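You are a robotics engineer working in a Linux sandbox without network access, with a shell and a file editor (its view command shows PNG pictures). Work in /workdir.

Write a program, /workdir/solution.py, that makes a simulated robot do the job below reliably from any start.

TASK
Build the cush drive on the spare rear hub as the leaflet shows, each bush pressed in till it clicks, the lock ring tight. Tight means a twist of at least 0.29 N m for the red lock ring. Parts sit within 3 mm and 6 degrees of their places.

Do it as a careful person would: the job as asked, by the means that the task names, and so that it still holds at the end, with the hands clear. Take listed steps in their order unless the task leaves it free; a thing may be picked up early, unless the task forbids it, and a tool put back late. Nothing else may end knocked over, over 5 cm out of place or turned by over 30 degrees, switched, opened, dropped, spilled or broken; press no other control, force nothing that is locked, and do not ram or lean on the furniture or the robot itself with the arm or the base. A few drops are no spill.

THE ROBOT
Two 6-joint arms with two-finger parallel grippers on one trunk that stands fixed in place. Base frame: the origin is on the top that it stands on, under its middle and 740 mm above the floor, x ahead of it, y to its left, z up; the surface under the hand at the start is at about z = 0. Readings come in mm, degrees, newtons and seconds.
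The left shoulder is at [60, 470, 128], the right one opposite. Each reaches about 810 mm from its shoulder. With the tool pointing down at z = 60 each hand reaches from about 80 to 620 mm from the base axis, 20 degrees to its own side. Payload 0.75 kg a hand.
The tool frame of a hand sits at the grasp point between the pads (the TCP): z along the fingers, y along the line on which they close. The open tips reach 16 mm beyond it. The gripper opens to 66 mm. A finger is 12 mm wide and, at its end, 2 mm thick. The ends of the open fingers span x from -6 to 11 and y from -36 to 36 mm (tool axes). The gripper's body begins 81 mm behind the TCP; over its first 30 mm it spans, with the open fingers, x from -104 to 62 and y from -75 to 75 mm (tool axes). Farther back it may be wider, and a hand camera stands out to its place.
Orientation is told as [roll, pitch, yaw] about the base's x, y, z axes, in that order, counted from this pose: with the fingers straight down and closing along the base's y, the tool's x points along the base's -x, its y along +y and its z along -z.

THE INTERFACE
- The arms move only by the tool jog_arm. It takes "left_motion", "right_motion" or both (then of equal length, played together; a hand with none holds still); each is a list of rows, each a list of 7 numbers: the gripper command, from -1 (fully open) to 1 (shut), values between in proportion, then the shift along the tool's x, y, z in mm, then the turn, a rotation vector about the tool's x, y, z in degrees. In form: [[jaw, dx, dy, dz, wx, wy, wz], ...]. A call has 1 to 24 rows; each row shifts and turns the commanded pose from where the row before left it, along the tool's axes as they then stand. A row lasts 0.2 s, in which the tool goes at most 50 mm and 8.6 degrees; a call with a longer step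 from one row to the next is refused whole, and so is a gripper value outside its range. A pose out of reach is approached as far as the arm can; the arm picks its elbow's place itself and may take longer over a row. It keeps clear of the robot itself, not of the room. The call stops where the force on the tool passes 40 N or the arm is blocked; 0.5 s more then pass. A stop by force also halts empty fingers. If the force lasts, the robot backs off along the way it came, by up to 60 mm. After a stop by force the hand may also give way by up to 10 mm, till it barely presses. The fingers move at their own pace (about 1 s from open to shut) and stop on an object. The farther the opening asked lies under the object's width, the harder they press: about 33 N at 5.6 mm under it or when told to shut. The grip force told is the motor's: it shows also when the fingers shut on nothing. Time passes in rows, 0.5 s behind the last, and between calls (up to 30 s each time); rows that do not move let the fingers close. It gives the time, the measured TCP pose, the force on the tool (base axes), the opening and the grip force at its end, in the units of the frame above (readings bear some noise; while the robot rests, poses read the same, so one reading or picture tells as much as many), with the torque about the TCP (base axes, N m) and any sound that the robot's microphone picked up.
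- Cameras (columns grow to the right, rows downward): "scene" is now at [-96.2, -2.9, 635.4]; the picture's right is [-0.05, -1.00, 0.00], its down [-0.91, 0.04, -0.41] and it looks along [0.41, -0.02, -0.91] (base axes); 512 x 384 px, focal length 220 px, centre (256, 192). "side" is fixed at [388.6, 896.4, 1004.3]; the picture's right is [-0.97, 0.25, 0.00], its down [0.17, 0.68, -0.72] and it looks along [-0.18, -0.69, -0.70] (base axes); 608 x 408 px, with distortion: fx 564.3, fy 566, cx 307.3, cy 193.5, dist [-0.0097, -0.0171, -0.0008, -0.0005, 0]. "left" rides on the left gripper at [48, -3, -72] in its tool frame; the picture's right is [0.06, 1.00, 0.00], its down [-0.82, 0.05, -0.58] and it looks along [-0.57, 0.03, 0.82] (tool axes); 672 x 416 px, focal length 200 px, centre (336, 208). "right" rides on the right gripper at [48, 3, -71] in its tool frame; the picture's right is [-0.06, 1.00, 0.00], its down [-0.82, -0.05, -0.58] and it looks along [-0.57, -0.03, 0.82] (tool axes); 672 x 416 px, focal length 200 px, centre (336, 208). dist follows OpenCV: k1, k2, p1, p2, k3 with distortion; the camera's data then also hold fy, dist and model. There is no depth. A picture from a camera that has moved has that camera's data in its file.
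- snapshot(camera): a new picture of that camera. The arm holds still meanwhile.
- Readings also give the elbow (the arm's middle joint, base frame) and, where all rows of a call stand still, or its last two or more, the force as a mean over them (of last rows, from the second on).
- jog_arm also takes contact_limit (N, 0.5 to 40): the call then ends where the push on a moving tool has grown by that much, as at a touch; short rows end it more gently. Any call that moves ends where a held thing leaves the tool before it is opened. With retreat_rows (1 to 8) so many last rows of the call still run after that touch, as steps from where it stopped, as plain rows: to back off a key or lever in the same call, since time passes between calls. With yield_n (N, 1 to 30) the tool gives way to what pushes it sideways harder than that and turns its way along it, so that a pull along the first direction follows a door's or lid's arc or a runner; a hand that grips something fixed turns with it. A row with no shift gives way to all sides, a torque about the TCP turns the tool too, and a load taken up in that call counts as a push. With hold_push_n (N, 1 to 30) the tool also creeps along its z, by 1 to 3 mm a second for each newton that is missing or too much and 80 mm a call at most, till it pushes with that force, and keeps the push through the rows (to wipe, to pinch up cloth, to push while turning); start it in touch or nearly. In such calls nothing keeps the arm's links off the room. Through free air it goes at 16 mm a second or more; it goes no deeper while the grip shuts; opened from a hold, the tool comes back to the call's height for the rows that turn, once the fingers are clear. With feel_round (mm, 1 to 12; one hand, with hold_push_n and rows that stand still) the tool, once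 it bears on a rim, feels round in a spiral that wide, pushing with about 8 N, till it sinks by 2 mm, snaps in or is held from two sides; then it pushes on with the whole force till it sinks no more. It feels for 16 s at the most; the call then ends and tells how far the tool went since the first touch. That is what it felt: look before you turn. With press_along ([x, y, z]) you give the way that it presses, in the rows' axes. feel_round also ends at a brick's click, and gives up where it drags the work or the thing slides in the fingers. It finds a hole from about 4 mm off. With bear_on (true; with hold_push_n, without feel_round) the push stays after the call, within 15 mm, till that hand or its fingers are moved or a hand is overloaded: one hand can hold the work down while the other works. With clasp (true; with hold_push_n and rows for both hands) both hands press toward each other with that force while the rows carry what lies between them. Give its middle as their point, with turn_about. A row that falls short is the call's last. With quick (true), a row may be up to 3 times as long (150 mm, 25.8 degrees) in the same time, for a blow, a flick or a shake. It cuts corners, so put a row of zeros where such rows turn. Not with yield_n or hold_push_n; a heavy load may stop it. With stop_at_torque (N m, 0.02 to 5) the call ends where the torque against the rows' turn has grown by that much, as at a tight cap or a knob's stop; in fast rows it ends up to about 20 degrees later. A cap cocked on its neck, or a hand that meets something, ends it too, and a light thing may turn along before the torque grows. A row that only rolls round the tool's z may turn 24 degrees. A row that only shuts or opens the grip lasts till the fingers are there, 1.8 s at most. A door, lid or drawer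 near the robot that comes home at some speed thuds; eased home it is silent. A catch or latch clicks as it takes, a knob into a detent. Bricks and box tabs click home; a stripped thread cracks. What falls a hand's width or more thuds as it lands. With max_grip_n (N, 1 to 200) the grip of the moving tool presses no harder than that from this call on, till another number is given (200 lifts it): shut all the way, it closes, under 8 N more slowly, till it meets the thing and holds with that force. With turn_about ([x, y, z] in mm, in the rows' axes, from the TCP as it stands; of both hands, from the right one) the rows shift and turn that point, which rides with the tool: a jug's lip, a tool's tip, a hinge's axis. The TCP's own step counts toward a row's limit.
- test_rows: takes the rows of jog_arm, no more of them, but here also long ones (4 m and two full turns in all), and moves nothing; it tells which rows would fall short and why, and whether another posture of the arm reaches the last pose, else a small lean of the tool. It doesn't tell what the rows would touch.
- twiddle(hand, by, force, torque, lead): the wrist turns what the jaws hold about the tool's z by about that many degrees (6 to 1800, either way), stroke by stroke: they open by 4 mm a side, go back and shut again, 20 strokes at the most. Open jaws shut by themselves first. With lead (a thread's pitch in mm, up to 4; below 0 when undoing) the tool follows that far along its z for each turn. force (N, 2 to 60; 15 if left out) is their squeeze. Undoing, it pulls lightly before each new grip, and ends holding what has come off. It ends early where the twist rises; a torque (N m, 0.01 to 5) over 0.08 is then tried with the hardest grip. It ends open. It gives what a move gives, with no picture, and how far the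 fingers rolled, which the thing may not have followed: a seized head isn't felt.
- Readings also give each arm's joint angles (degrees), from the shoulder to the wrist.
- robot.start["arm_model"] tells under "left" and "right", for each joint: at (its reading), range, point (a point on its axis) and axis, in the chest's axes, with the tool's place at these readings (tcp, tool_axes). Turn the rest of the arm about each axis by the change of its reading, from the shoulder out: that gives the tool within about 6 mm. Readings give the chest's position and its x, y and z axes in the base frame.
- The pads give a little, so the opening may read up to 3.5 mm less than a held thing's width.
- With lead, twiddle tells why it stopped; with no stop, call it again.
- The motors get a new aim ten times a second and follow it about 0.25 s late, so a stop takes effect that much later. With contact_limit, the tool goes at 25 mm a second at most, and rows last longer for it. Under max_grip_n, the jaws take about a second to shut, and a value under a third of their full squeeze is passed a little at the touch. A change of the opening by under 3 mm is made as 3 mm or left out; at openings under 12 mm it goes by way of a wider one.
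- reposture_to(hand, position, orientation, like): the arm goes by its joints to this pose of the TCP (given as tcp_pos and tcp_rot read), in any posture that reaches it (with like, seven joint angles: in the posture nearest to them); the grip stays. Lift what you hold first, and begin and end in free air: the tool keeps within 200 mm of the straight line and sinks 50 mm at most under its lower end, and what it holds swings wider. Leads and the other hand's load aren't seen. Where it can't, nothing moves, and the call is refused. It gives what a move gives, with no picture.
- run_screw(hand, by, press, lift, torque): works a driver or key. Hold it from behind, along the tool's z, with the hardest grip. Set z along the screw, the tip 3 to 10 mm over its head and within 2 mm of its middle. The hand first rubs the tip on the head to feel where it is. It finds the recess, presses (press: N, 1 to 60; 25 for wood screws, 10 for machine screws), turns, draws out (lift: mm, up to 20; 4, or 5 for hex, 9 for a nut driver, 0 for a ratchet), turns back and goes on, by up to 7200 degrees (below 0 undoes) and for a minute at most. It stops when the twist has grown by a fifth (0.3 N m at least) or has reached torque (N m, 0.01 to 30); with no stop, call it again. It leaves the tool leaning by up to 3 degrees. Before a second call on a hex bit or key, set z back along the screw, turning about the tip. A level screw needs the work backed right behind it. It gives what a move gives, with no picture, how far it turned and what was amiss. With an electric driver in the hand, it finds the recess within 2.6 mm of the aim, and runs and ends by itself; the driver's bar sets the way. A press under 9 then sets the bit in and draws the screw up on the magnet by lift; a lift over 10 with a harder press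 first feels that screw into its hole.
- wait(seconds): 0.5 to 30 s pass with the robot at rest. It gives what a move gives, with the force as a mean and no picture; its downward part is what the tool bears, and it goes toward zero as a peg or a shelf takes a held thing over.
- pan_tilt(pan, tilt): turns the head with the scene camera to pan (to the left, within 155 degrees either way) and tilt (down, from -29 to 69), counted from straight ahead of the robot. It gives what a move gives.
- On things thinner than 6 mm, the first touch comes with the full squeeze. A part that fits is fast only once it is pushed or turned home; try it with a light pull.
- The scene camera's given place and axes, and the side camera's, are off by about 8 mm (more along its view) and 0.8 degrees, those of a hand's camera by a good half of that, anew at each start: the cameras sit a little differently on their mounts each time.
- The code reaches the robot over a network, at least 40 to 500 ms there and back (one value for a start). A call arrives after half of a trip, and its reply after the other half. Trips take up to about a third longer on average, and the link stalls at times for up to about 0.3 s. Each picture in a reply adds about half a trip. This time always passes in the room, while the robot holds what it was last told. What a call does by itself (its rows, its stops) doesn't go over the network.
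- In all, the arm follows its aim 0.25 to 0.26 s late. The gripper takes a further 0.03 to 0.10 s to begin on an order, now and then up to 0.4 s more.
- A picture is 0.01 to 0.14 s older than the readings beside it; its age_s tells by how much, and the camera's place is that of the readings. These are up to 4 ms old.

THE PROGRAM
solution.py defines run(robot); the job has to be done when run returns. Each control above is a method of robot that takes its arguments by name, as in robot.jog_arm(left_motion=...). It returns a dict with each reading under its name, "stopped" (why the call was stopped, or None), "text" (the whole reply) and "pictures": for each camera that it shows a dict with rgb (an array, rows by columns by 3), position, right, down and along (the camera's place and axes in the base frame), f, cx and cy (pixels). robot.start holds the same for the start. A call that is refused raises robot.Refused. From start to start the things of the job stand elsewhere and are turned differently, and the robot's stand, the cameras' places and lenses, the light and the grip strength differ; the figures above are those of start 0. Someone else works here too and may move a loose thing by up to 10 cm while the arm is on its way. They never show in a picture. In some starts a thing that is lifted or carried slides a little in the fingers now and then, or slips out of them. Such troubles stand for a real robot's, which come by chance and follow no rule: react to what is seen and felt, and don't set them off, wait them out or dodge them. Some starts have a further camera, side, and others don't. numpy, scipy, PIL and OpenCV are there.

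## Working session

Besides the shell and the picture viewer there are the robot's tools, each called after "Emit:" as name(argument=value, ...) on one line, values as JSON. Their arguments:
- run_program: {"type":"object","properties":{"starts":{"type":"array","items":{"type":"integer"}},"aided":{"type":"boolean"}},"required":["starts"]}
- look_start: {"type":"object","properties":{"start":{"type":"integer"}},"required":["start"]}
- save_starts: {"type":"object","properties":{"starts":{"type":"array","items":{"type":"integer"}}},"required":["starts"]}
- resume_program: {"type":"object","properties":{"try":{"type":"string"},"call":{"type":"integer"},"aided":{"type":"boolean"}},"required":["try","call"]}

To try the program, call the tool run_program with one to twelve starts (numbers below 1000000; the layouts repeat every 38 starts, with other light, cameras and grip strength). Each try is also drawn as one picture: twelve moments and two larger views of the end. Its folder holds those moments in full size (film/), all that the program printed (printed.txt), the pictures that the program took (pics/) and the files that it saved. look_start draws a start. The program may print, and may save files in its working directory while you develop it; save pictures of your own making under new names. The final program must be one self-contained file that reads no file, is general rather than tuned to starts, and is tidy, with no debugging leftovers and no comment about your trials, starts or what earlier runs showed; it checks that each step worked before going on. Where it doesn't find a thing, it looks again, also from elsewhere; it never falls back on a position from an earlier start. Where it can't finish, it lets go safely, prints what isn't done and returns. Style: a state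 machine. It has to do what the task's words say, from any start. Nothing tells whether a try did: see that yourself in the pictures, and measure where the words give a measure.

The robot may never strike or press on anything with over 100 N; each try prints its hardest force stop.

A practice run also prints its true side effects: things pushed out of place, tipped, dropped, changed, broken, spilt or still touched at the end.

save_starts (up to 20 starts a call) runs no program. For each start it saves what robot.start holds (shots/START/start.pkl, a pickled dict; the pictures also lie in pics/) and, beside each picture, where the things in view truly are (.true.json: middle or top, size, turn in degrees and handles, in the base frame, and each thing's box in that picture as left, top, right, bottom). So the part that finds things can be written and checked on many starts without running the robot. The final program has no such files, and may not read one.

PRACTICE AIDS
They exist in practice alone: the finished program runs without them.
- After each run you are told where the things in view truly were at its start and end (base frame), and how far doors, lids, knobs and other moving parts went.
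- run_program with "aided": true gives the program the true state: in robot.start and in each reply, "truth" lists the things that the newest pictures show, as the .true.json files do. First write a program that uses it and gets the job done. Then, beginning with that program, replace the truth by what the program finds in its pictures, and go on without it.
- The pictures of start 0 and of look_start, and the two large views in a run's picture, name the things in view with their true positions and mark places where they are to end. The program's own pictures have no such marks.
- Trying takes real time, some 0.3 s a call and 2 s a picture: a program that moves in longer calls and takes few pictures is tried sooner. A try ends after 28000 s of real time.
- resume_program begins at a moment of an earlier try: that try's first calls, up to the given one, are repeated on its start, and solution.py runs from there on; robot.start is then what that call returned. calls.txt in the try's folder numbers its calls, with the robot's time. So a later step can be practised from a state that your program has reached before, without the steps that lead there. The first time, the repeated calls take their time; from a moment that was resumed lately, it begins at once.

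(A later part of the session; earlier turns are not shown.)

View /workdir/pics/m.png

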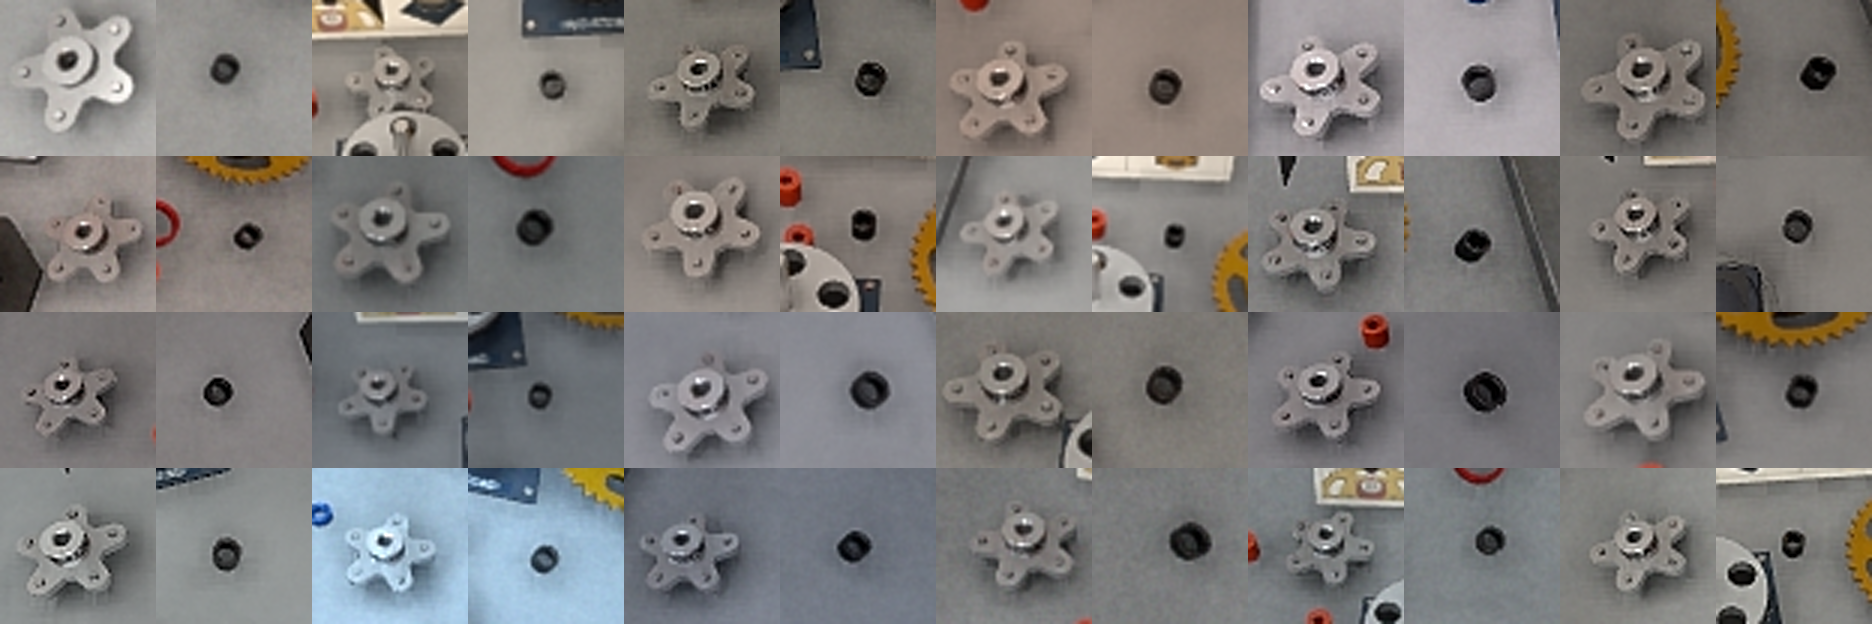

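```bash
cd /workdir && ls && ls src dev && wc -l src/*.py dev/*.py && cat build.sh && cat src/0_head.py src/a_geom.py src/b_vision.py
```

```text
build.sh
dev
lst.py
mont.py
pics
rm.py
runs
shots
solution.py
src
start0
dev:
X004.pkl
__pycache__
base0.py
exp0.py
exp1.py
exp2.py
exp3.py
exp4.py
kin_t.py
lib.py
plot.py
rec.py
sol.py
st.py
t1.py
t10.py
t11.py
t12.py
t13.py
t14.py
t15.py
t16.py
t17.py
t18.py
t19.py
t2.py
t20.py
t21.py
t22.py
t23.py
t24.py
t25.py
t26.py
t27.py
t28.py
t29.py
t3.py
t4.py
t5.py
t6.py
t7.py
t8.py
t9.py
vis0.py
vw.py

src:
0_head.py
a_geom.py
b_vision.py
b_x_parts.py
c_arm.py
d_room.py
     7 src/0_head.py
   146 src/a_geom.py
   255 src/b_vision.py
   143 src/b_x_parts.py
   225 src/c_arm.py
   119 src/d_room.py
    29 dev/base0.py
    23 dev/exp0.py
    51 dev/exp1.py
    68 dev/exp2.py
    66 dev/exp3.py
    74 dev/exp4.py
    33 dev/kin_t.py
    62 dev/lib.py
    24 dev/plot.py
    28 dev/rec.py
   905 dev/sol.py
     8 dev/st.py
    12 dev/t1.py
    16 dev/t10.py
    21 dev/t11.py
    34 dev/t12.py
    27 dev/t13.py
    32 dev/t14.py
     7 dev/t15.py
    51 dev/t16.py
     4 dev/t17.py
    12 dev/t18.py
    19 dev/t19.py
    17 dev/t2.py
    22 dev/t20.py
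    23 dev/t21.py
    10 dev/t22.py
    26 dev/t23.py
    10 dev/t24.py
    12 dev/t25.py
    27 dev/t26.py
    11 dev/t27.py
    33 dev/t28.py
    17 dev/t29.py
    58 dev/t3.py
    11 dev/t4.py
     6 dev/t5.py
    38 dev/t6.py
    82 dev/t7.py
    23 dev/t8.py
     5 dev/t9.py
    70 dev/vis0.py
    43 dev/vw.py
  3045 total
#!/bin/bash
cd /workdir
python3 - <<'P'
import glob
parts=[open(f).read().strip('\n') for f in sorted(glob.glob('src/*.py'))]
open('dev/sol.py','w').write('\n\n\n'.join(parts)+'\n')
P
"""Builds the cush drive on the spare rear hub."""

import math

import cv2
import numpy as np
from scipy.spatial.transform import Rotation
# ---------------------------------------------------------------- geometry

DOWN = np.diag([-1.0, 1.0, -1.0])
UP = np.array([0.0, 0.0, 1.0])


def rot(vector):
    """Rotation matrix of a rotation vector in degrees."""
    return cv2.Rodrigues(np.radians(np.asarray(vector, float)))[0]


def rotvec(matrix):
    return Rotation.from_matrix(matrix[:3, :3]).as_rotvec(degrees=True)


def rot_y(angle):
    c, s = math.cos(math.radians(angle)), math.sin(math.radians(angle))
    return np.array([[c, 0, s], [0, 1, 0], [-s, 0, c]])


def rot_z(angle):
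    c, s = math.cos(math.radians(angle)), math.sin(math.radians(angle))
    return np.array([[c, -s, 0], [s, c, 0], [0, 0, 1]])


def pose(position=(0, 0, 0), rotation=None):
    out = np.eye(4)
    out[:3, 3] = position
    if rotation is not None:
        out[:3, :3] = rotation
    return out


def small_pose(change):
    """Pose of a shift (first three numbers) and a rotation vector (last three)."""
    return pose(change[:3], rot(change[3:]))


def inverse(frame):
    return pose(-frame[:3, :3].T @ frame[:3, 3], frame[:3, :3].T)


def apply(frame, points):
    return np.asarray(points, float) @ frame[:3, :3].T + frame[:3, 3]


def shifted(frame, shift):
    return pose(frame[:3, 3] + shift, frame[:3, :3])


def raised(frame, height):
    return shifted(frame, UP * height)


def at_height(frame, height):
    return raised(frame, height - frame[2, 3])


def heading(vector):
    return math.degrees(math.atan2(vector[1], vector[0]))


def toward(angle):
    return np.array([math.cos(math.radians(angle)), math.sin(math.radians(angle)), 0.0])


def wrap(angle, period=360.0):
    return (angle + period / 2) % period - period / 2


def flat_distance(a, b):
    return math.hypot(a[0] - b[0], a[1] - b[1])


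def lean(frame):
    """Angle between a frame's z axis and the vertical."""
    return math.degrees(math.acos(np.clip(frame[2, 2], -1, 1)))


def hand_pose(position, yaw, tilt=0.0):
    """Fingers down, the camera facing `yaw`, the fingers swung that way by `tilt`."""
    return pose(position, rot_z(yaw) @ rot_y(-tilt) @ DOWN)


# ---------------------------------------------------------------- arm kinematics

SIGN = {"left": -1, "right": 1}
UPPER_ARM = np.array([59.55, 0.0, 300.0])
FOREARM = 300.0
WRIST_TO_TCP = 199.8
WRIST_REACH = 593.0
JOINT_LOW = np.array([-170, -95, 35, -80, 20, -168])
JOINT_HIGH = np.array([170, 66, 172, 80, 120, 168])


def shoulder(side):
    return np.array([60.0, -470.0 * SIGN[side], 128.0])


def forward(side, q):
    sign = SIGN[side]
    turn = rot_z(sign * q[0]) @ rot_y(q[1])
    place = shoulder(side) + turn @ UPPER_ARM
    turn = turn @ rot_y(q[2])
    place = place + turn[:, 2] * FOREARM
    turn = turn @ rot_z(sign * q[3]) @ rot_y(q[4]) @ rot_z(sign * q[5])
    return pose(place + turn[:, 2] * WRIST_TO_TCP, turn)


def joints(side, tool):
    """Elbow-up joint angles of a tool pose; the arm stays stretched for poses beyond it."""
    sign = SIGN[side]
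    wrist = tool[:3, 3] - tool[:3, 2] * WRIST_TO_TCP - shoulder(side)
    upper = math.hypot(UPPER_ARM[0], UPPER_ARM[2])
    crank = math.atan2(UPPER_ARM[0], UPPER_ARM[2])
    bend = math.acos(max(-1.0, min(1.0, (wrist @ wrist - upper ** 2 - FOREARM ** 2) / (2 * upper * FOREARM))))
    lift = (math.atan2(math.hypot(wrist[0], wrist[1]), wrist[2]) - crank
            - math.atan2(FOREARM * math.sin(bend), upper + FOREARM * math.cos(bend)))
    swing, lift, elbow = heading(wrist), math.degrees(lift), math.degrees(bend + crank)
    rest = (rot_z(swing) @ rot_y(lift + elbow)).T @ tool[:3, :3]
    roll = math.degrees(math.atan2(rest[1, 2], rest[0, 2]))
    pitch = math.degrees(math.acos(max(-1.0, min(1.0, rest[2, 2]))))
    spin = math.degrees(math.atan2(rest[2, 1], -rest[2, 0]))
    return np.array([sign * swing, lift, elbow, sign * roll, pitch, sign * spin])


def within_reach(side, tool):
    """The pose, leaning outward about its TCP as far as the arm needs to get there."""
    axis = np.cross(toward(heading(tool[:3, 3] - shoulder(side))), UP)
    for angle in np.arange(0, 50, 0.5):
        turn = rot(axis * angle) @ tool[:3, :3]
        if np.linalg.norm(tool[:3, 3] - turn[:, 2] * WRIST_TO_TCP - shoulder(side)) < WRIST_REACH:
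            break
    return pose(tool[:3, 3], turn)


def read_pose(reply, side):
    turn = Rotation.from_euler("xyz", reply[side + "_tcp_rot"], degrees=True).as_matrix()
    return pose(reply[side + "_tcp_pos"], turn @ DOWN)


def joint_lag(q):
    """How far the motors' aim leads each joint while its angle falls (first) and rises (second)."""
    stretch = 306 * math.sin(math.radians(q[1] + 11.2)) + FOREARM * math.sin(math.radians(q[1] + q[2]))
    return (np.array([-0.17, -max(0.4, 0.005 * stretch - 0.43), -0.6, -0.18, -0.2, -0.2]),
            np.array([0.17, 0.6, 0.2, 0.18, 0.3, 0.2]))
# ---------------------------------------------------------------- pictures

class View:
    """A picture with its camera's pose."""

    def __init__(self, picture, frame=None):
        self.rgb = np.ascontiguousarray(picture["rgb"][..., :3])
        self.focal = picture["f"]
        self.centre = np.array([picture["cx"], picture["cy"]]) - 0.5
        self.frame = self.told_frame(picture) if frame is None else frame
        self.hidden = np.zeros(self.rgb.shape[:2], bool)
        self.colour = cv2.GaussianBlur(self.rgb.astype(np.float32), (0, 0), 0.7)
        self.grey = self.colour.mean(axis=2)

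    @staticmethod
    def told_frame(picture):
        axes = np.array([picture["right"], picture["down"], picture["along"]], float).T
        return pose(picture["position"], Rotation.from_matrix(axes).as_matrix())

    @property
    def eye(self):
        return self.frame[:3, 3]

    def project(self, points):
        local = (np.asarray(points, float) - self.eye) @ self.frame[:3, :3]
        return local[..., :2] / np.maximum(local[..., 2:], 1e-3) * self.focal + self.centre

    def on_level(self, pixels, height):
        pixels = np.asarray(pixels, float)
        rays = np.concatenate([(pixels - self.centre) / self.focal, np.ones(pixels.shape[:-1] + (1,))], -1)
        rays = rays @ self.frame[:3, :3].T
        return self.eye + rays * ((height - self.eye[2]) / np.minimum(rays[..., 2:], -1e-6))

    def hide(self, points):
        """Marks what lies behind a polygon as not seen."""
        corners = np.clip(np.rint(self.project(points)), -9000, 9000).astype(np.int32)
        self.hidden |= cv2.fillPoly(np.zeros(self.hidden.shape, np.uint8), [corners], 1) > 0

    def shows(self, pixels, border=2):
        rows, columns = self.hidden.shape
        inside = ((pixels[..., 0] >= border) & (pixels[..., 0] < columns - 1 - border)
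                  & (pixels[..., 1] >= border) & (pixels[..., 1] < rows - 1 - border))
        return inside & ~nearest(self.hidden, pixels)

    def from_above(self, image, low, high, height, step):
        """The image laid onto a level plane; rows run along x and columns along y."""
        x, y = np.meshgrid(np.arange(low[0], high[0], step), np.arange(low[1], high[1], step), indexing="ij")
        return sample(image, self.project(np.stack([x, y, np.full(x.shape, float(height))], -1)))


def nearest(image, pixels):
    columns = np.clip(np.rint(pixels[..., 0]), 0, image.shape[1] - 1).astype(int)
    rows = np.clip(np.rint(pixels[..., 1]), 0, image.shape[0] - 1).astype(int)
    return image[rows, columns]


def sample(image, pixels):
    grid = np.clip(pixels, -1e4, 1e4).astype(np.float32)
    flat = grid.reshape(grid.shape[0], -1, 2)
    values = cv2.remap(image, flat, None, cv2.INTER_LINEAR, borderMode=cv2.BORDER_REPLICATE)
    return values.reshape(pixels.shape[:-1] + image.shape[2:])


class Edges:
    """Points on a model's edges, each with the edge's direction and the way across it.

    `rise` is +1 where the image should brighten across the edge, -1 where it should darken
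    and 0 where it may do either. `layer` picks the image in which the edge is sought.
    """

    def __init__(self, points, along, across, rise, layer=0):
        self.points = np.asarray(points, float).reshape(-1, 3)
        count = len(self.points)
        self.along = np.broadcast_to(along, (count, 3)).astype(float)
        self.across = np.broadcast_to(across, (count, 3)).astype(float)
        self.rise = np.broadcast_to(rise, count).astype(float)
        self.layer = np.broadcast_to(layer, count).astype(int)

    def fields(self):
        return self.points, self.along, self.across, self.rise, self.layer

    def __add__(self, other):
        return Edges(*[np.concatenate(pair) for pair in zip(self.fields(), other.fields())])

    def __getitem__(self, keep):
        return Edges(*[field[keep] for field in self.fields()])

    def __len__(self):
        return len(self.points)


def arc(centre, radius, count, rise, layer=0, start=0.0, span=360.0):
    angles = np.radians(start + (np.arange(count) + 0.5) * span / count)
    outward = np.stack([np.cos(angles), np.sin(angles), 0 * angles], 1)
    return Edges(np.asarray(centre, float) + radius * outward, np.cross(UP, outward), outward, rise, layer)


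def stroke(start, end, across, count, rise, layer=0):
    start, end = np.asarray(start, float), np.asarray(end, float)
    shares = (np.arange(count)[:, None] + 0.5) / count
    return Edges(start + shares * (end - start), (end - start) / np.linalg.norm(end - start), across, rise, layer)


def joined(pieces):
    return Edges(*[np.concatenate(field) for field in zip(*[piece.fields() for piece in pieces])])


def edge_pixels(view, frame, edges):
    """Where the edge points fall in the picture, with the unit directions along and across."""
    pixels = view.project(apply(frame, edges.points))
    along = view.project(apply(frame, edges.points + 0.05 * edges.along)) - pixels
    along /= np.maximum(np.linalg.norm(along, axis=1, keepdims=True), 1e-9)
    across = np.stack([along[:, 1], -along[:, 0]], 1)
    outward = view.project(apply(frame, edges.points + 0.05 * edges.across)) - pixels
    return pixels, along, across * np.where((outward * across).sum(1) < 0, -1, 1)[:, None]


def seek_edges(layers, edges, pixels, along, across, reach):
    """Offset and contrast of the strongest fitting edge within `reach` pixels of each point."""
    steps = np.arange(-reach - 1, reach + 1.01, 0.25)
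    lines = pixels[:, None, None] + steps[:, None, None] * across[:, None, None] \
        + np.array([-0.8, 0, 0.8])[:, None] * along[:, None, None]
    profiles = np.zeros((len(edges), len(steps)))
    for index in np.unique(edges.layer):
        mine = edges.layer == index
        profiles[mine] = sample(layers[index], lines[mine]).mean(axis=2)
    slopes = profiles[:, 6:] - profiles[:, :-6]
    slopes = np.where(edges.rise[:, None] == 0, np.abs(slopes), slopes * edges.rise[:, None])
    places = steps[3:-3]
    best = (slopes * (1 - 0.35 * (places / (reach + 0.5)) ** 2)).argmax(axis=1)
    rows = np.arange(len(best))
    for _ in range(3):
        best = np.clip(best, 1, len(places) - 2)
        best = best + np.stack([slopes[rows, best + k] for k in (-1, 0, 1)]).argmax(axis=0) - 1
    at_end = (best == 0) | (best == len(places) - 1)
    best = np.clip(best, 1, len(places) - 2)
    before, peak, after = (slopes[rows, best + k] for k in (-1, 0, 1))
    fine = np.clip(0.5 * (before - after) / np.minimum(before - 2 * peak + after, -1e-9), -1, 1)
    return places[best] + 0.25 * fine, np.where(at_end, 0, peak)


class Fit:
    """A fitted pose, the share of its visible edge points that match, and its information matrix."""

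    def __init__(self, frame, share, count, information):
        self.frame, self.share, self.count, self.information = frame, share, count, information


def fit_model(view, layers, outline, frame, spread, reaches, contrast=6.0):
    """Pulls a model's edges onto those of the picture.

    `outline` gives the edges seen from an eye in the model's frame. `spread` tells by how many
    mm and degrees, in the model's axes, the pose may stray from `frame`.
    """
    start, stiffness = frame, 1 / np.asarray(spread, float) ** 2
    share, count, information = 0.0, 0, np.zeros((6, 6))
    for reach in reaches:
        edges = outline(apply(inverse(frame), view.eye))
        edges = edges[view.shows(view.project(apply(frame, edges.points)))]
        if len(edges) < 8:
            return Fit(frame, 0.0, 0, information)
        pixels, along, across = edge_pixels(view, frame, edges)
        offsets, strength = seek_edges(layers, edges, pixels, along, across, reach)
        slopes = np.stack([((view.project(apply(frame @ small_pose(0.01 * unit), edges.points)) - pixels)
                            * across).sum(1) / 0.01 for unit in np.eye(6)], 1)
        trust = np.clip(strength / contrast - 0.6, 0, 1)
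        away = inverse(start) @ frame
        away = np.concatenate([away[:3, 3], rotvec(away)])
        step = np.zeros(6)
        for scale in np.geomspace(reach, max(0.35, reach / 8), 6):
            weights = trust / (1 + ((offsets - slopes @ step) / scale) ** 2) ** 2 / 0.5 ** 2
            information = slopes.T @ (slopes * weights[:, None])
            step = np.linalg.solve(information + np.diag(stiffness), slopes.T @ (weights * offsets) - stiffness * away)
        frame = frame @ small_pose(step)
        count = int(((np.abs(offsets - slopes @ step) < 0.7) & (strength > contrast)).sum())
        share = count / len(edges)
    return Fit(frame, share, count, information)


def slide_model(view, layers, outline, frames, shifts, gap=2.0, cap=25.0):
    """The best of some poses, each tried at many shifts, by the contrast across the model's edges."""
    best_score, best_frame = -np.inf, frames[0]
    for frame in frames:
        edges = outline(apply(inverse(frame), view.eye))
        edges = edges[::max(1, len(edges) // 110)]
        across = edge_pixels(view, frame, edges)[2] * gap
        pixels = view.project(apply(frame, edges.points)[None] + shifts[:, None])
        steps = np.zeros(pixels.shape[:2])
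        for index in np.unique(edges.layer):
            mine = edges.layer == index
            steps[:, mine] = (nearest(layers[index], pixels[:, mine] + across[mine])
                              - nearest(layers[index], pixels[:, mine] - across[mine]))
        steps = np.where(edges.rise == 0, np.abs(steps), steps * edges.rise)
        scores = (np.clip(steps, -cap, cap) * view.shows(pixels)).mean(axis=1)
        if scores.max() > best_score:
            best_score, best_frame = scores.max(), shifted(frame, shifts[scores.argmax()])
    return best_frame, best_score


def grid(reach, step, heights=(0,)):
    line = np.arange(-reach, reach + step / 2, step)
    return np.stack(np.meshgrid(line, line, heights), -1).reshape(-1, 3).astype(float)


# ---------------------------------------------------------------- the hub

HUB_TOP = 77.0
HUB_RADIUS = 68.0
PITCH_RADIUS = 46.0
POCKET_RADIUS = 15.1
AXLE_RADIUS = 8.5
AXLE_TOP = 142.5


def five_places(radius=PITCH_RADIUS, height=0.0, turn=0.0):
    return np.array([radius * toward(72 * k + turn) + UP * height for k in range(5)])


HUB_EDGES = joined([arc((0, 0, 0), HUB_RADIUS, 100, -1)] + [arc(p, POCKET_RADIUS, 30, 1) for p in five_places()])


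def spot_hub(view):
    """The hub's face in a wide view, and how well it matches."""
    step, half, low = 2.0, 76, np.array([50.0, -350.0])
    level = view.from_above(view.grey, low, (600, 350), HUB_TOP, step)
    x, y = np.meshgrid(*[np.arange(-half, half + 1, step)] * 2, indexing="ij")
    mask = (np.hypot(x, y) < HUB_RADIUS + 6).astype(np.float32)
    best = (-1.0, None)
    for turn in range(-36, 36, 4):
        face = np.hypot(x, y) < HUB_RADIUS
        for pocket in five_places(turn=turn):
            face &= np.hypot(x - pocket[0], y - pocket[1]) > POCKET_RADIUS
        pattern = cv2.GaussianBlur(face.astype(np.float32), (0, 0), 1)
        scores = np.nan_to_num(cv2.matchTemplate(level, pattern, cv2.TM_CCOEFF_NORMED, mask=mask), posinf=0, neginf=0)
        if scores.max() > best[0]:
            place = low + half + step * np.array(np.unravel_index(scores.argmax(), scores.shape))
            best = (float(scores.max()), pose([*place, HUB_TOP], rot_z(turn)))
    return best[1], best[0]


def fit_hub(view, guess, doubt):
    """The empty hub's pose in a hand picture, from a guess that may be `doubt` mm off."""
    layers, outline = [view.grey], lambda eye: HUB_EDGES
    if doubt > 4:
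        turns = [guess @ pose(rotation=rot_z(turn)) for turn in (-8, -4, 0, 4, 8)]
        guess = slide_model(view, layers, outline, turns, grid(doubt, 3, (-16, -8, 0, 8, 16)), gap=3)[0]
    return fit_model(view, layers, outline, guess, [30, 30, 30, 10, 10, 10], (7, 5, 4, 3, 2, 2), contrast=8)


def spot_leaflet(view, hub):
    """The foot of the leaflet's bright face behind the hub; its x axis points into the leaflet."""
    foot = stroke((0, -170, 0), (0, 170, 0), (1, 0, 0), 60, 1)
    frames = [pose([hub[0, 3], 0, 0], rot_z(turn)) for turn in range(-12, 13, 2)]
    shifts = np.array([(x, y, 0.0) for x in range(160, 320, 3) for y in range(-150, 151, 50)])
    return slide_model(view, [view.grey], lambda eye: foot, frames, shifts, gap=1.5, cap=50)[0]
```

```bash
cd /workdir && cat src/b_x_parts.py src/c_arm.py
```

```text
# ---------------------------------------------------------------- the parts
# A part's frame lies in the middle of its underside, z up. Edges point out of the material.

FINGER_TIP = 16.0
PAD_MIDDLE = 2.0


def silhouette(edges, eye, bottom, top):
    """The outline of a prism: its lower edge where the wall faces the eye, else its upper one."""
    facing = ((eye - edges.points) * edges.across).sum(axis=1) > 0
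    points = np.column_stack([edges.points[:, :2], np.where(facing, bottom, top)])
    return Edges(points, *edges.fields()[1:])


def hole(centre, radius, count, start=0.0, span=360.0):
    edges = arc(centre, radius, count, -1, 0, start, span)
    edges.across = -edges.across
    return edges


def turned(edges, angle):
    turn = rot_z(angle).T
    return Edges(edges.points @ turn, edges.along @ turn, edges.across @ turn, edges.rise, edges.layer)


def fivefold(edges):
    return joined([turned(edges, 72 * k) for k in range(5)])


def sight_radius(points, eye, height):
    """How far from the axis the lines of sight to some points pass a given height."""
    crossing = eye + (points - eye) * ((height - eye[2]) / (points[:, 2:] - eye[2]))
    return np.hypot(crossing[:, 0], crossing[:, 1])


class Kind:
    """A kind of part: how it looks and how it is held."""

    period = None
    opening = release = 48.0
    depth, force, run_in = 9.0, 20.0, 15.0

    def __init__(self, name, radius, height, tint, **handling):
        self.name, self.radius, self.height, self.tint = name, radius, height, np.float32(tint)
        self.steps = [(radius + 0.5, height)]
        vars(self).update(handling)

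    def layers(self, view):
        return [view.colour @ self.tint]

    def grip(self, yaw, tilt):
        """The tool's pose in the part's frame when the fingertips hold its upper edge."""
        tips = self.height - self.depth + 6 * abs(math.sin(math.radians(tilt)))
        return hand_pose(UP * (tips + 3), yaw, tilt) @ pose([-PAD_MIDDLE, 0, 3 - FINGER_TIP])

    def grips(self):
        for tilt in (0, 10, -10, 18, -18, 26, -26):
            yield 0.5 * abs(tilt), [self.grip(yaw, tilt) for yaw in range(0, 360, 15)]

    def view_cost(self, tool, seat):
        return 0.0


class Tube(Kind):
    def __init__(self, name, radius, height, tint, bore, **handling):
        super().__init__(name, radius, height, tint, **handling)
        self.bore = bore

    def outline(self, eye):
        pieces = [silhouette(arc((0, 0, 0), self.radius, 48, -1), eye, 0, self.height), self.inner_outline(eye)]
        half = math.degrees(math.acos(min(1.0, self.radius / max(math.hypot(eye[0], eye[1]), 1e-6))))
        if half > 25:
            for outward in (toward(heading(eye) + half), toward(heading(eye) - half)):
                foot = outward * self.radius
                pieces.append(stroke(foot, foot + UP * self.height, outward, int(self.height / 5), -1))
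        return joined(pieces)

    def inner_outline(self, eye):
        edges = silhouette(hole((0, 0, 0), self.bore, 32), eye, 0, self.height)
        widest = np.maximum(*[sight_radius(edges.points, eye, height) for height in (0, self.height)])
        return edges[widest < self.bore + 0.01]


class Bush(Tube):
    def inner_outline(self, eye):
        return hole((0, 0, self.height), self.bore, 24)

    def view_cost(self, tool, seat):
        """A pocket's x axis points away from the axle, which should not stand before the camera."""
        return 2 * (1 - tool[:2, 0] @ seat[:2, 0])


class Flange(Kind):
    period = 72
    PLATE_TOP, BOSS_EDGE, BOSS_RADIUS = 24.5, 45.5, 22.1
    STAR = fivefold(joined([arc((PITCH_RADIUS, 0, 0), 13.6, 14, -1, 0, -80, 160), arc((0, 0, 0), 34, 3, -1, 0, 29, 14),
                            stroke((31, 16, 0), (46, 13.6, 0), (0.15, 1, 0), 5, -1),
                            stroke((31, -16, 0), (46, -13.6, 0), (0.15, -1, 0), 5, -1)]))

    def outline(self, eye):
        star = silhouette(self.STAR, eye, self.PLATE_TOP, self.PLATE_TOP)
        star = star[sight_radius(star.points, eye, self.BOSS_EDGE) > self.BOSS_RADIUS + 1]
        return star + arc((0, 0, self.BOSS_EDGE), self.BOSS_RADIUS, 30, 0) + hole((0, 0, self.BOSS_EDGE), 8.8, 16)


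class Sprocket(Kind):
    period = 72
    SLOT_RADIUS, SLOT_HALF_WIDTH, SLOT_HALF_ANGLE = 73.9, 12.3, 16.8
    HOLES = hole((0, 0, 0), 22.5, 40) + fivefold(hole((PITCH_RADIUS, 0, 0), 5.1, 12))
    SLOTS = fivefold(joined([
        arc((0, 0, 0), SLOT_RADIUS - SLOT_HALF_WIDTH, 10, -1, 0, 36 - SLOT_HALF_ANGLE, 2 * SLOT_HALF_ANGLE),
        hole((0, 0, 0), SLOT_RADIUS + SLOT_HALF_WIDTH, 12, 36 - SLOT_HALF_ANGLE, 2 * SLOT_HALF_ANGLE),
        hole(SLOT_RADIUS * toward(36 + SLOT_HALF_ANGLE), SLOT_HALF_WIDTH, 10, 36 + SLOT_HALF_ANGLE, 180),
        hole(SLOT_RADIUS * toward(36 - SLOT_HALF_ANGLE), SLOT_HALF_WIDTH, 10, 216 - SLOT_HALF_ANGLE, 180)]))

    def outline(self, eye):
        holes = silhouette(self.HOLES, eye, 0, self.height - 0.4)
        return holes[holes.points[:, 2] > 0] + silhouette(self.SLOTS, eye, 0.4, self.height - 0.4)

    def grips(self):
        spoke = hand_pose([self.SLOT_RADIUS, 0, self.height - self.depth], 0) @ pose([-PAD_MIDDLE, 0, -FINGER_TIP])
        yield 0.0, [pose(rotation=rot_z(turn)) @ spoke for turn in range(0, 360, 72)]


BUSH = Bush("orange bush", 14.6, 27.0, (1, 0, -1), 9.8, depth=8.0, force=10.0, opening=46.0, release=38.0, run_in=35.0)
SPACER = Tube("blue spacer", 15.6, 11.0, (-1, 0, 1), 9.3, depth=8.0, release=37.0, run_in=72.0)
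FLANGE = Flange("drive flange", 59.6, 47.0, (1 / 3, 1 / 3, 1 / 3), depth=13.0, force=200.0, opening=62.0, release=56.0,
                run_in=60.0, steps=[(60, 31), (23, 47)])
SPROCKET = Sprocket("sprocket", 104.0, 6.0, (0.5, 0.5, -1), depth=14.0, force=200.0, opening=40.0, release=34.0, run_in=55.0)
RING = Tube("red lock ring", 28.6, 14.0, (1, -1, 0), 22.8, depth=10.0, opening=66.0, release=66.0, run_in=45.0)
COLLAR = Tube("black collar", 13.3, 20.0, (-1 / 3, -1 / 3, -1 / 3), 9.2, depth=10.0, opening=44.0, release=38.0, run_in=30.0)


def fit_part(view, kind, guess, spread, reaches=(5, 3, 2, 2)):
    return fit_model(view, kind.layers(view), kind.outline, guess, spread, reaches)


def find_standing(view, kind, guess, doubt, turn_doubt=36):
    """A part that stands upright, from a guess that may be `doubt` mm off."""
    turns = np.arange(-turn_doubt, turn_doubt + 1, 4) if kind.period else [0]
    frames = [guess @ pose(rotation=rot_z(turn)) for turn in turns]
    guess = slide_model(view, kind.layers(view), kind.outline, frames, grid(doubt, 2))[0]
    return fit_part(view, kind, guess, [10, 10, 1.5, 0.4, 0.4, 5 if kind.period else 1e-3])
# ---------------------------------------------------------------- the robot

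OPEN_WIDTH = 66.0
SHUT = 1.0
FINGER_SHAPE = np.array([(-2.5, -0.5, 17), (10, -0.5, 17), (10, 3.7, 15), (16.5, 17.5, -17), (21, 150, -15),
                         (-30, 150, -62), (-31, 7, -62)])
LEAST_TURN = np.array([0.05, 0.15, 0.08, 0.1, 0.1, 0.2])


def jaw_for(width):
    return float(np.clip(1 - 2 * width / OPEN_WIDTH, -1, 1))


class Link:
    """Passes calls to the robot and keeps the newest readings."""

    def __init__(self, robot):
        self.robot, self.reply = robot, robot.start

    def call(self, control, **arguments):
        self.reply = getattr(self.robot, control)(**arguments)
        return self.reply

    def picture(self, camera):
        return self.robot.snapshot(camera=camera)["pictures"][camera]


class Arm:
    """One arm, moved in true poses: its calibration and its joints' friction are allowed for."""

    # Corrections: base shift (3) and tilt (2), joint offsets (6), camera shift (3) and turn (3).
    SPREAD = np.array([3, 3, 2, 0.3, 0.3, 1.5, 0.4, 0.5, 3, 2.5, 4, 4, 4, 4, 0.4, 0.4, 0.4])

    def __init__(self, link, side):
        self.link, self.side = link, side
        self.errors = np.zeros(len(self.SPREAD))
        self.jaw = -1.0
        self.aim = self.q
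        self.mount = inverse(read_pose(link.reply, side)) @ View.told_frame(link.reply["pictures"][side])

    @property
    def q(self):
        return joints(self.side, read_pose(self.link.reply, self.side))

    @property
    def width(self):
        return self.link.reply[self.side + "_gripper_width"]

    @property
    def force(self):
        return np.array(self.link.reply[self.side + "_ft_force"])

    @property
    def tool(self):
        return self.true_tool(self.q, self.errors)

    def base_error(self, errors):
        pivot = pose(shoulder(self.side))
        return pivot @ small_pose([*errors[:5], 0]) @ inverse(pivot)

    def true_tool(self, q, errors):
        return self.base_error(errors) @ forward(self.side, q + errors[5:11])

    def true_camera(self, told, errors):
        q = joints(self.side, told @ inverse(self.mount))
        return self.true_tool(q, errors) @ self.camera_in_tool(errors)

    def camera_in_tool(self, errors):
        return pose(errors[11:14]) @ self.mount @ pose(rotation=rot(errors[14:]))

    def q_for(self, tool):
        return joints(self.side, inverse(self.base_error(self.errors)) @ tool) - self.errors[5:11]

    def q_near(self, tool):
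        return self.q_for(within_reach(self.side, tool))

    def reaches(self, tool):
        q = self.q_for(tool)
        return bool(np.all(q > JOINT_LOW) and np.all(q < JOINT_HIGH))

    def look(self):
        picture = self.link.picture(self.side)
        told = View.told_frame(picture)
        view = View(picture, self.true_camera(told, self.errors))
        view.told = told
        view.tool = view.frame @ inverse(self.camera_in_tool(self.errors))
        for side in (-1, 1):
            view.hide(apply(view.tool, (FINGER_SHAPE + [0, self.width / 2, 0]) * [1, side, 1]))
        return view

    # -- moving

    def between(self, start, end, step):
        """Joint angles along a path that swings round the shoulder and keeps the wrist in range."""
        def polar(q):
            tool = forward(self.side, q)
            arm = tool[:3, 3] - shoulder(self.side)
            swing = heading(arm)
            local = rot_z(-swing) @ tool[:3, :3] @ DOWN
            axis = np.cross(UP, local[:, 2])
            tip = axis * math.degrees(math.acos(min(1, local[2, 2]))) / max(np.linalg.norm(axis), 1e-9)
            spin = heading((rot(-tip) @ local)[:, 0])
            return np.array([swing, math.hypot(arm[0], arm[1]), arm[2], tip[0], tip[1], spin])

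        def unfold(values):
            swing, radius, height, tip_x, tip_y, spin = values
            return pose(shoulder(self.side) + radius * toward(swing) + UP * height,
                        rot_z(swing) @ rot([tip_x, tip_y, 0]) @ rot_z(spin) @ DOWN)

        first, last = polar(start), polar(end)
        change = last - first
        length = math.hypot(math.radians(change[0]) * max(first[1], last[1]), *change[1:3])
        turn = math.hypot(change[0] + change[5], *change[3:5])
        count = max(1, math.ceil(length / step), math.ceil(turn / 7.5))
        tools = [unfold(first + change * (k + 1) / count) for k in range(count)]
        return [joints(self.side, within_reach(self.side, tool)) for tool in tools]

    def rows_to(self, start, end):
        """Rows that take the motors' aim from one set of joint angles to another."""
        before, after = forward(self.side, start), forward(self.side, end)
        change = inverse(before) @ after
        turn = rotvec(change)
        if np.linalg.norm(change[:3, 3]) > 49 or np.linalg.norm(turn) > 8.5:
            return self.rows_to(start, (start + end) / 2) + self.rows_to((start + end) / 2, end)
        return [[self.jaw, *map(float, change[:3, 3]), *map(float, turn)]]

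    def follow(self, route, touching=False, **options):
        """Moves through joint angles, with each aim led by the joint's lag."""
        rows, aim, held, going = [], self.aim, self.q, np.zeros(6)
        for index, q in enumerate(route):
            way = np.sign(q - held)
            worth = ((np.array(route[index:]) - held) * way).max(axis=0) > LEAST_TURN
            moving = worth | (way == going)
            going, held = np.where(moving, way, going), np.where(moving, q, held)
            falling, rising = joint_lag(q)
            following = np.where(moving, q + np.where(going > 0, rising, falling), aim)
            rows += self.rows_to(aim, following)
            aim = following
        before = self.q
        reply = self.send(rows, **options)
        self.aim = self.q if reply["stopped"] else aim
        if not touching and not reply["stopped"]:
            self.learn_aim(np.where(np.abs(self.q - before) > 0.15, going, 0))
        return reply

    def nudge(self, shift=(0, 0, 0), turn=0.0, about=None, rest=1):
        """Shifts the motors' aim and turns it about an upright line, wherever the tool is held back."""
        aimed = self.true_tool(self.aim, self.errors)
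        pivot = pose(aimed[:3, 3] if about is None else about)
        aim = self.q_for(shifted(pivot @ pose(rotation=rot_z(turn)) @ inverse(pivot) @ aimed, shift))
        reply = self.send(self.rows_to(self.aim, aim) + self.still(rest))
        self.aim = self.q if reply["stopped"] else aim
        return reply

    def relax(self):
        """Takes the push off by bringing the motors' aim back to where the joints stand."""
        q = self.q
        aim = np.clip(self.aim, *[q + 0.5 * lag for lag in joint_lag(q)])
        self.send(self.rows_to(self.aim, aim) + self.still(1))
        self.aim = aim

    def learn_aim(self, going, gain=0.6):
        """Corrects the belief about the motors' aim from where the joints came to rest."""
        q = self.q
        falling, rising = joint_lag(q)
        aim = np.clip(self.aim, q + falling - 0.15, q + rising + 0.15)
        self.aim = np.where(going != 0, aim + gain * (q + np.where(going > 0, rising, falling) - aim), aim)

    def send(self, rows, **options):
        for first in range(0, len(rows), 24):
            reply = self.link.call("jog_arm", **{self.side + "_motion": rows[first:first + 24]}, **options)
            if reply["stopped"]:
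                break
        return reply

    def still(self, count):
        return [[self.jaw, 0, 0, 0, 0, 0, 0]] * count

    def move(self, *tools, step=35.0, **options):
        for tool in tools:
            reply = self.follow(self.between(self.q, self.q_near(tool), step), **options)
            if reply["stopped"]:
                break
        return reply

    def set_jaw(self, jaw, **options):
        self.jaw = jaw
        return self.send(self.still(2), **options)


class Calibration:
    """Finds both arms' errors and the hub's pose from the hands' views of the hub."""

    def __init__(self, arms, hub):
        self.arms, self.hub, self.sightings = arms, hub, []

    def add(self, arm, view, fit):
        noise = np.linalg.inv(fit.information + 1e-6 * np.eye(6)) + np.diag([0.15] * 3 + [0.08] * 3) ** 2
        weight = np.linalg.cholesky(np.linalg.inv(noise)).T
        self.sightings.append((arm, view.told, inverse(view.frame) @ fit.frame, weight))
        self.solve()

    def unpack(self, values):
        size = len(Arm.SPREAD)
        hub = pose([values[0], values[1], HUB_TOP], rot_z(values[2]))
        return hub, {side: values[3 + k * size:3 + (k + 1) * size] for k, side in enumerate(self.arms)}

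    def misfit(self, values):
        hub, errors = self.unpack(values)
        terms = [errors[side] / Arm.SPREAD for side in self.arms]
        for arm, told, seen, weight in self.sightings:
            gap = inverse(arm.true_camera(told, errors[arm.side]) @ seen) @ hub
            terms.append(weight @ np.concatenate([gap[:3, 3], np.degrees(cv2.Rodrigues(gap[:3, :3])[0].ravel())]))
        return np.concatenate(terms)

    def solve(self):
        values = np.concatenate([self.hub[:2, 3], [heading(self.hub[:, 0])]] + [arm.errors for arm in self.arms.values()])
        for _ in range(2):
            misfit = self.misfit(values)
            slopes = np.stack([(self.misfit(values + 1e-3 * unit) - misfit) / 1e-3 for unit in np.eye(len(values))], 1)
            values = values - np.linalg.lstsq(slopes, misfit, rcond=None)[0]
        self.hub, errors = self.unpack(values)
        for side, arm in self.arms.items():
            arm.errors = errors[side]
        self.worst = float(np.abs(self.misfit(values)).max())
```

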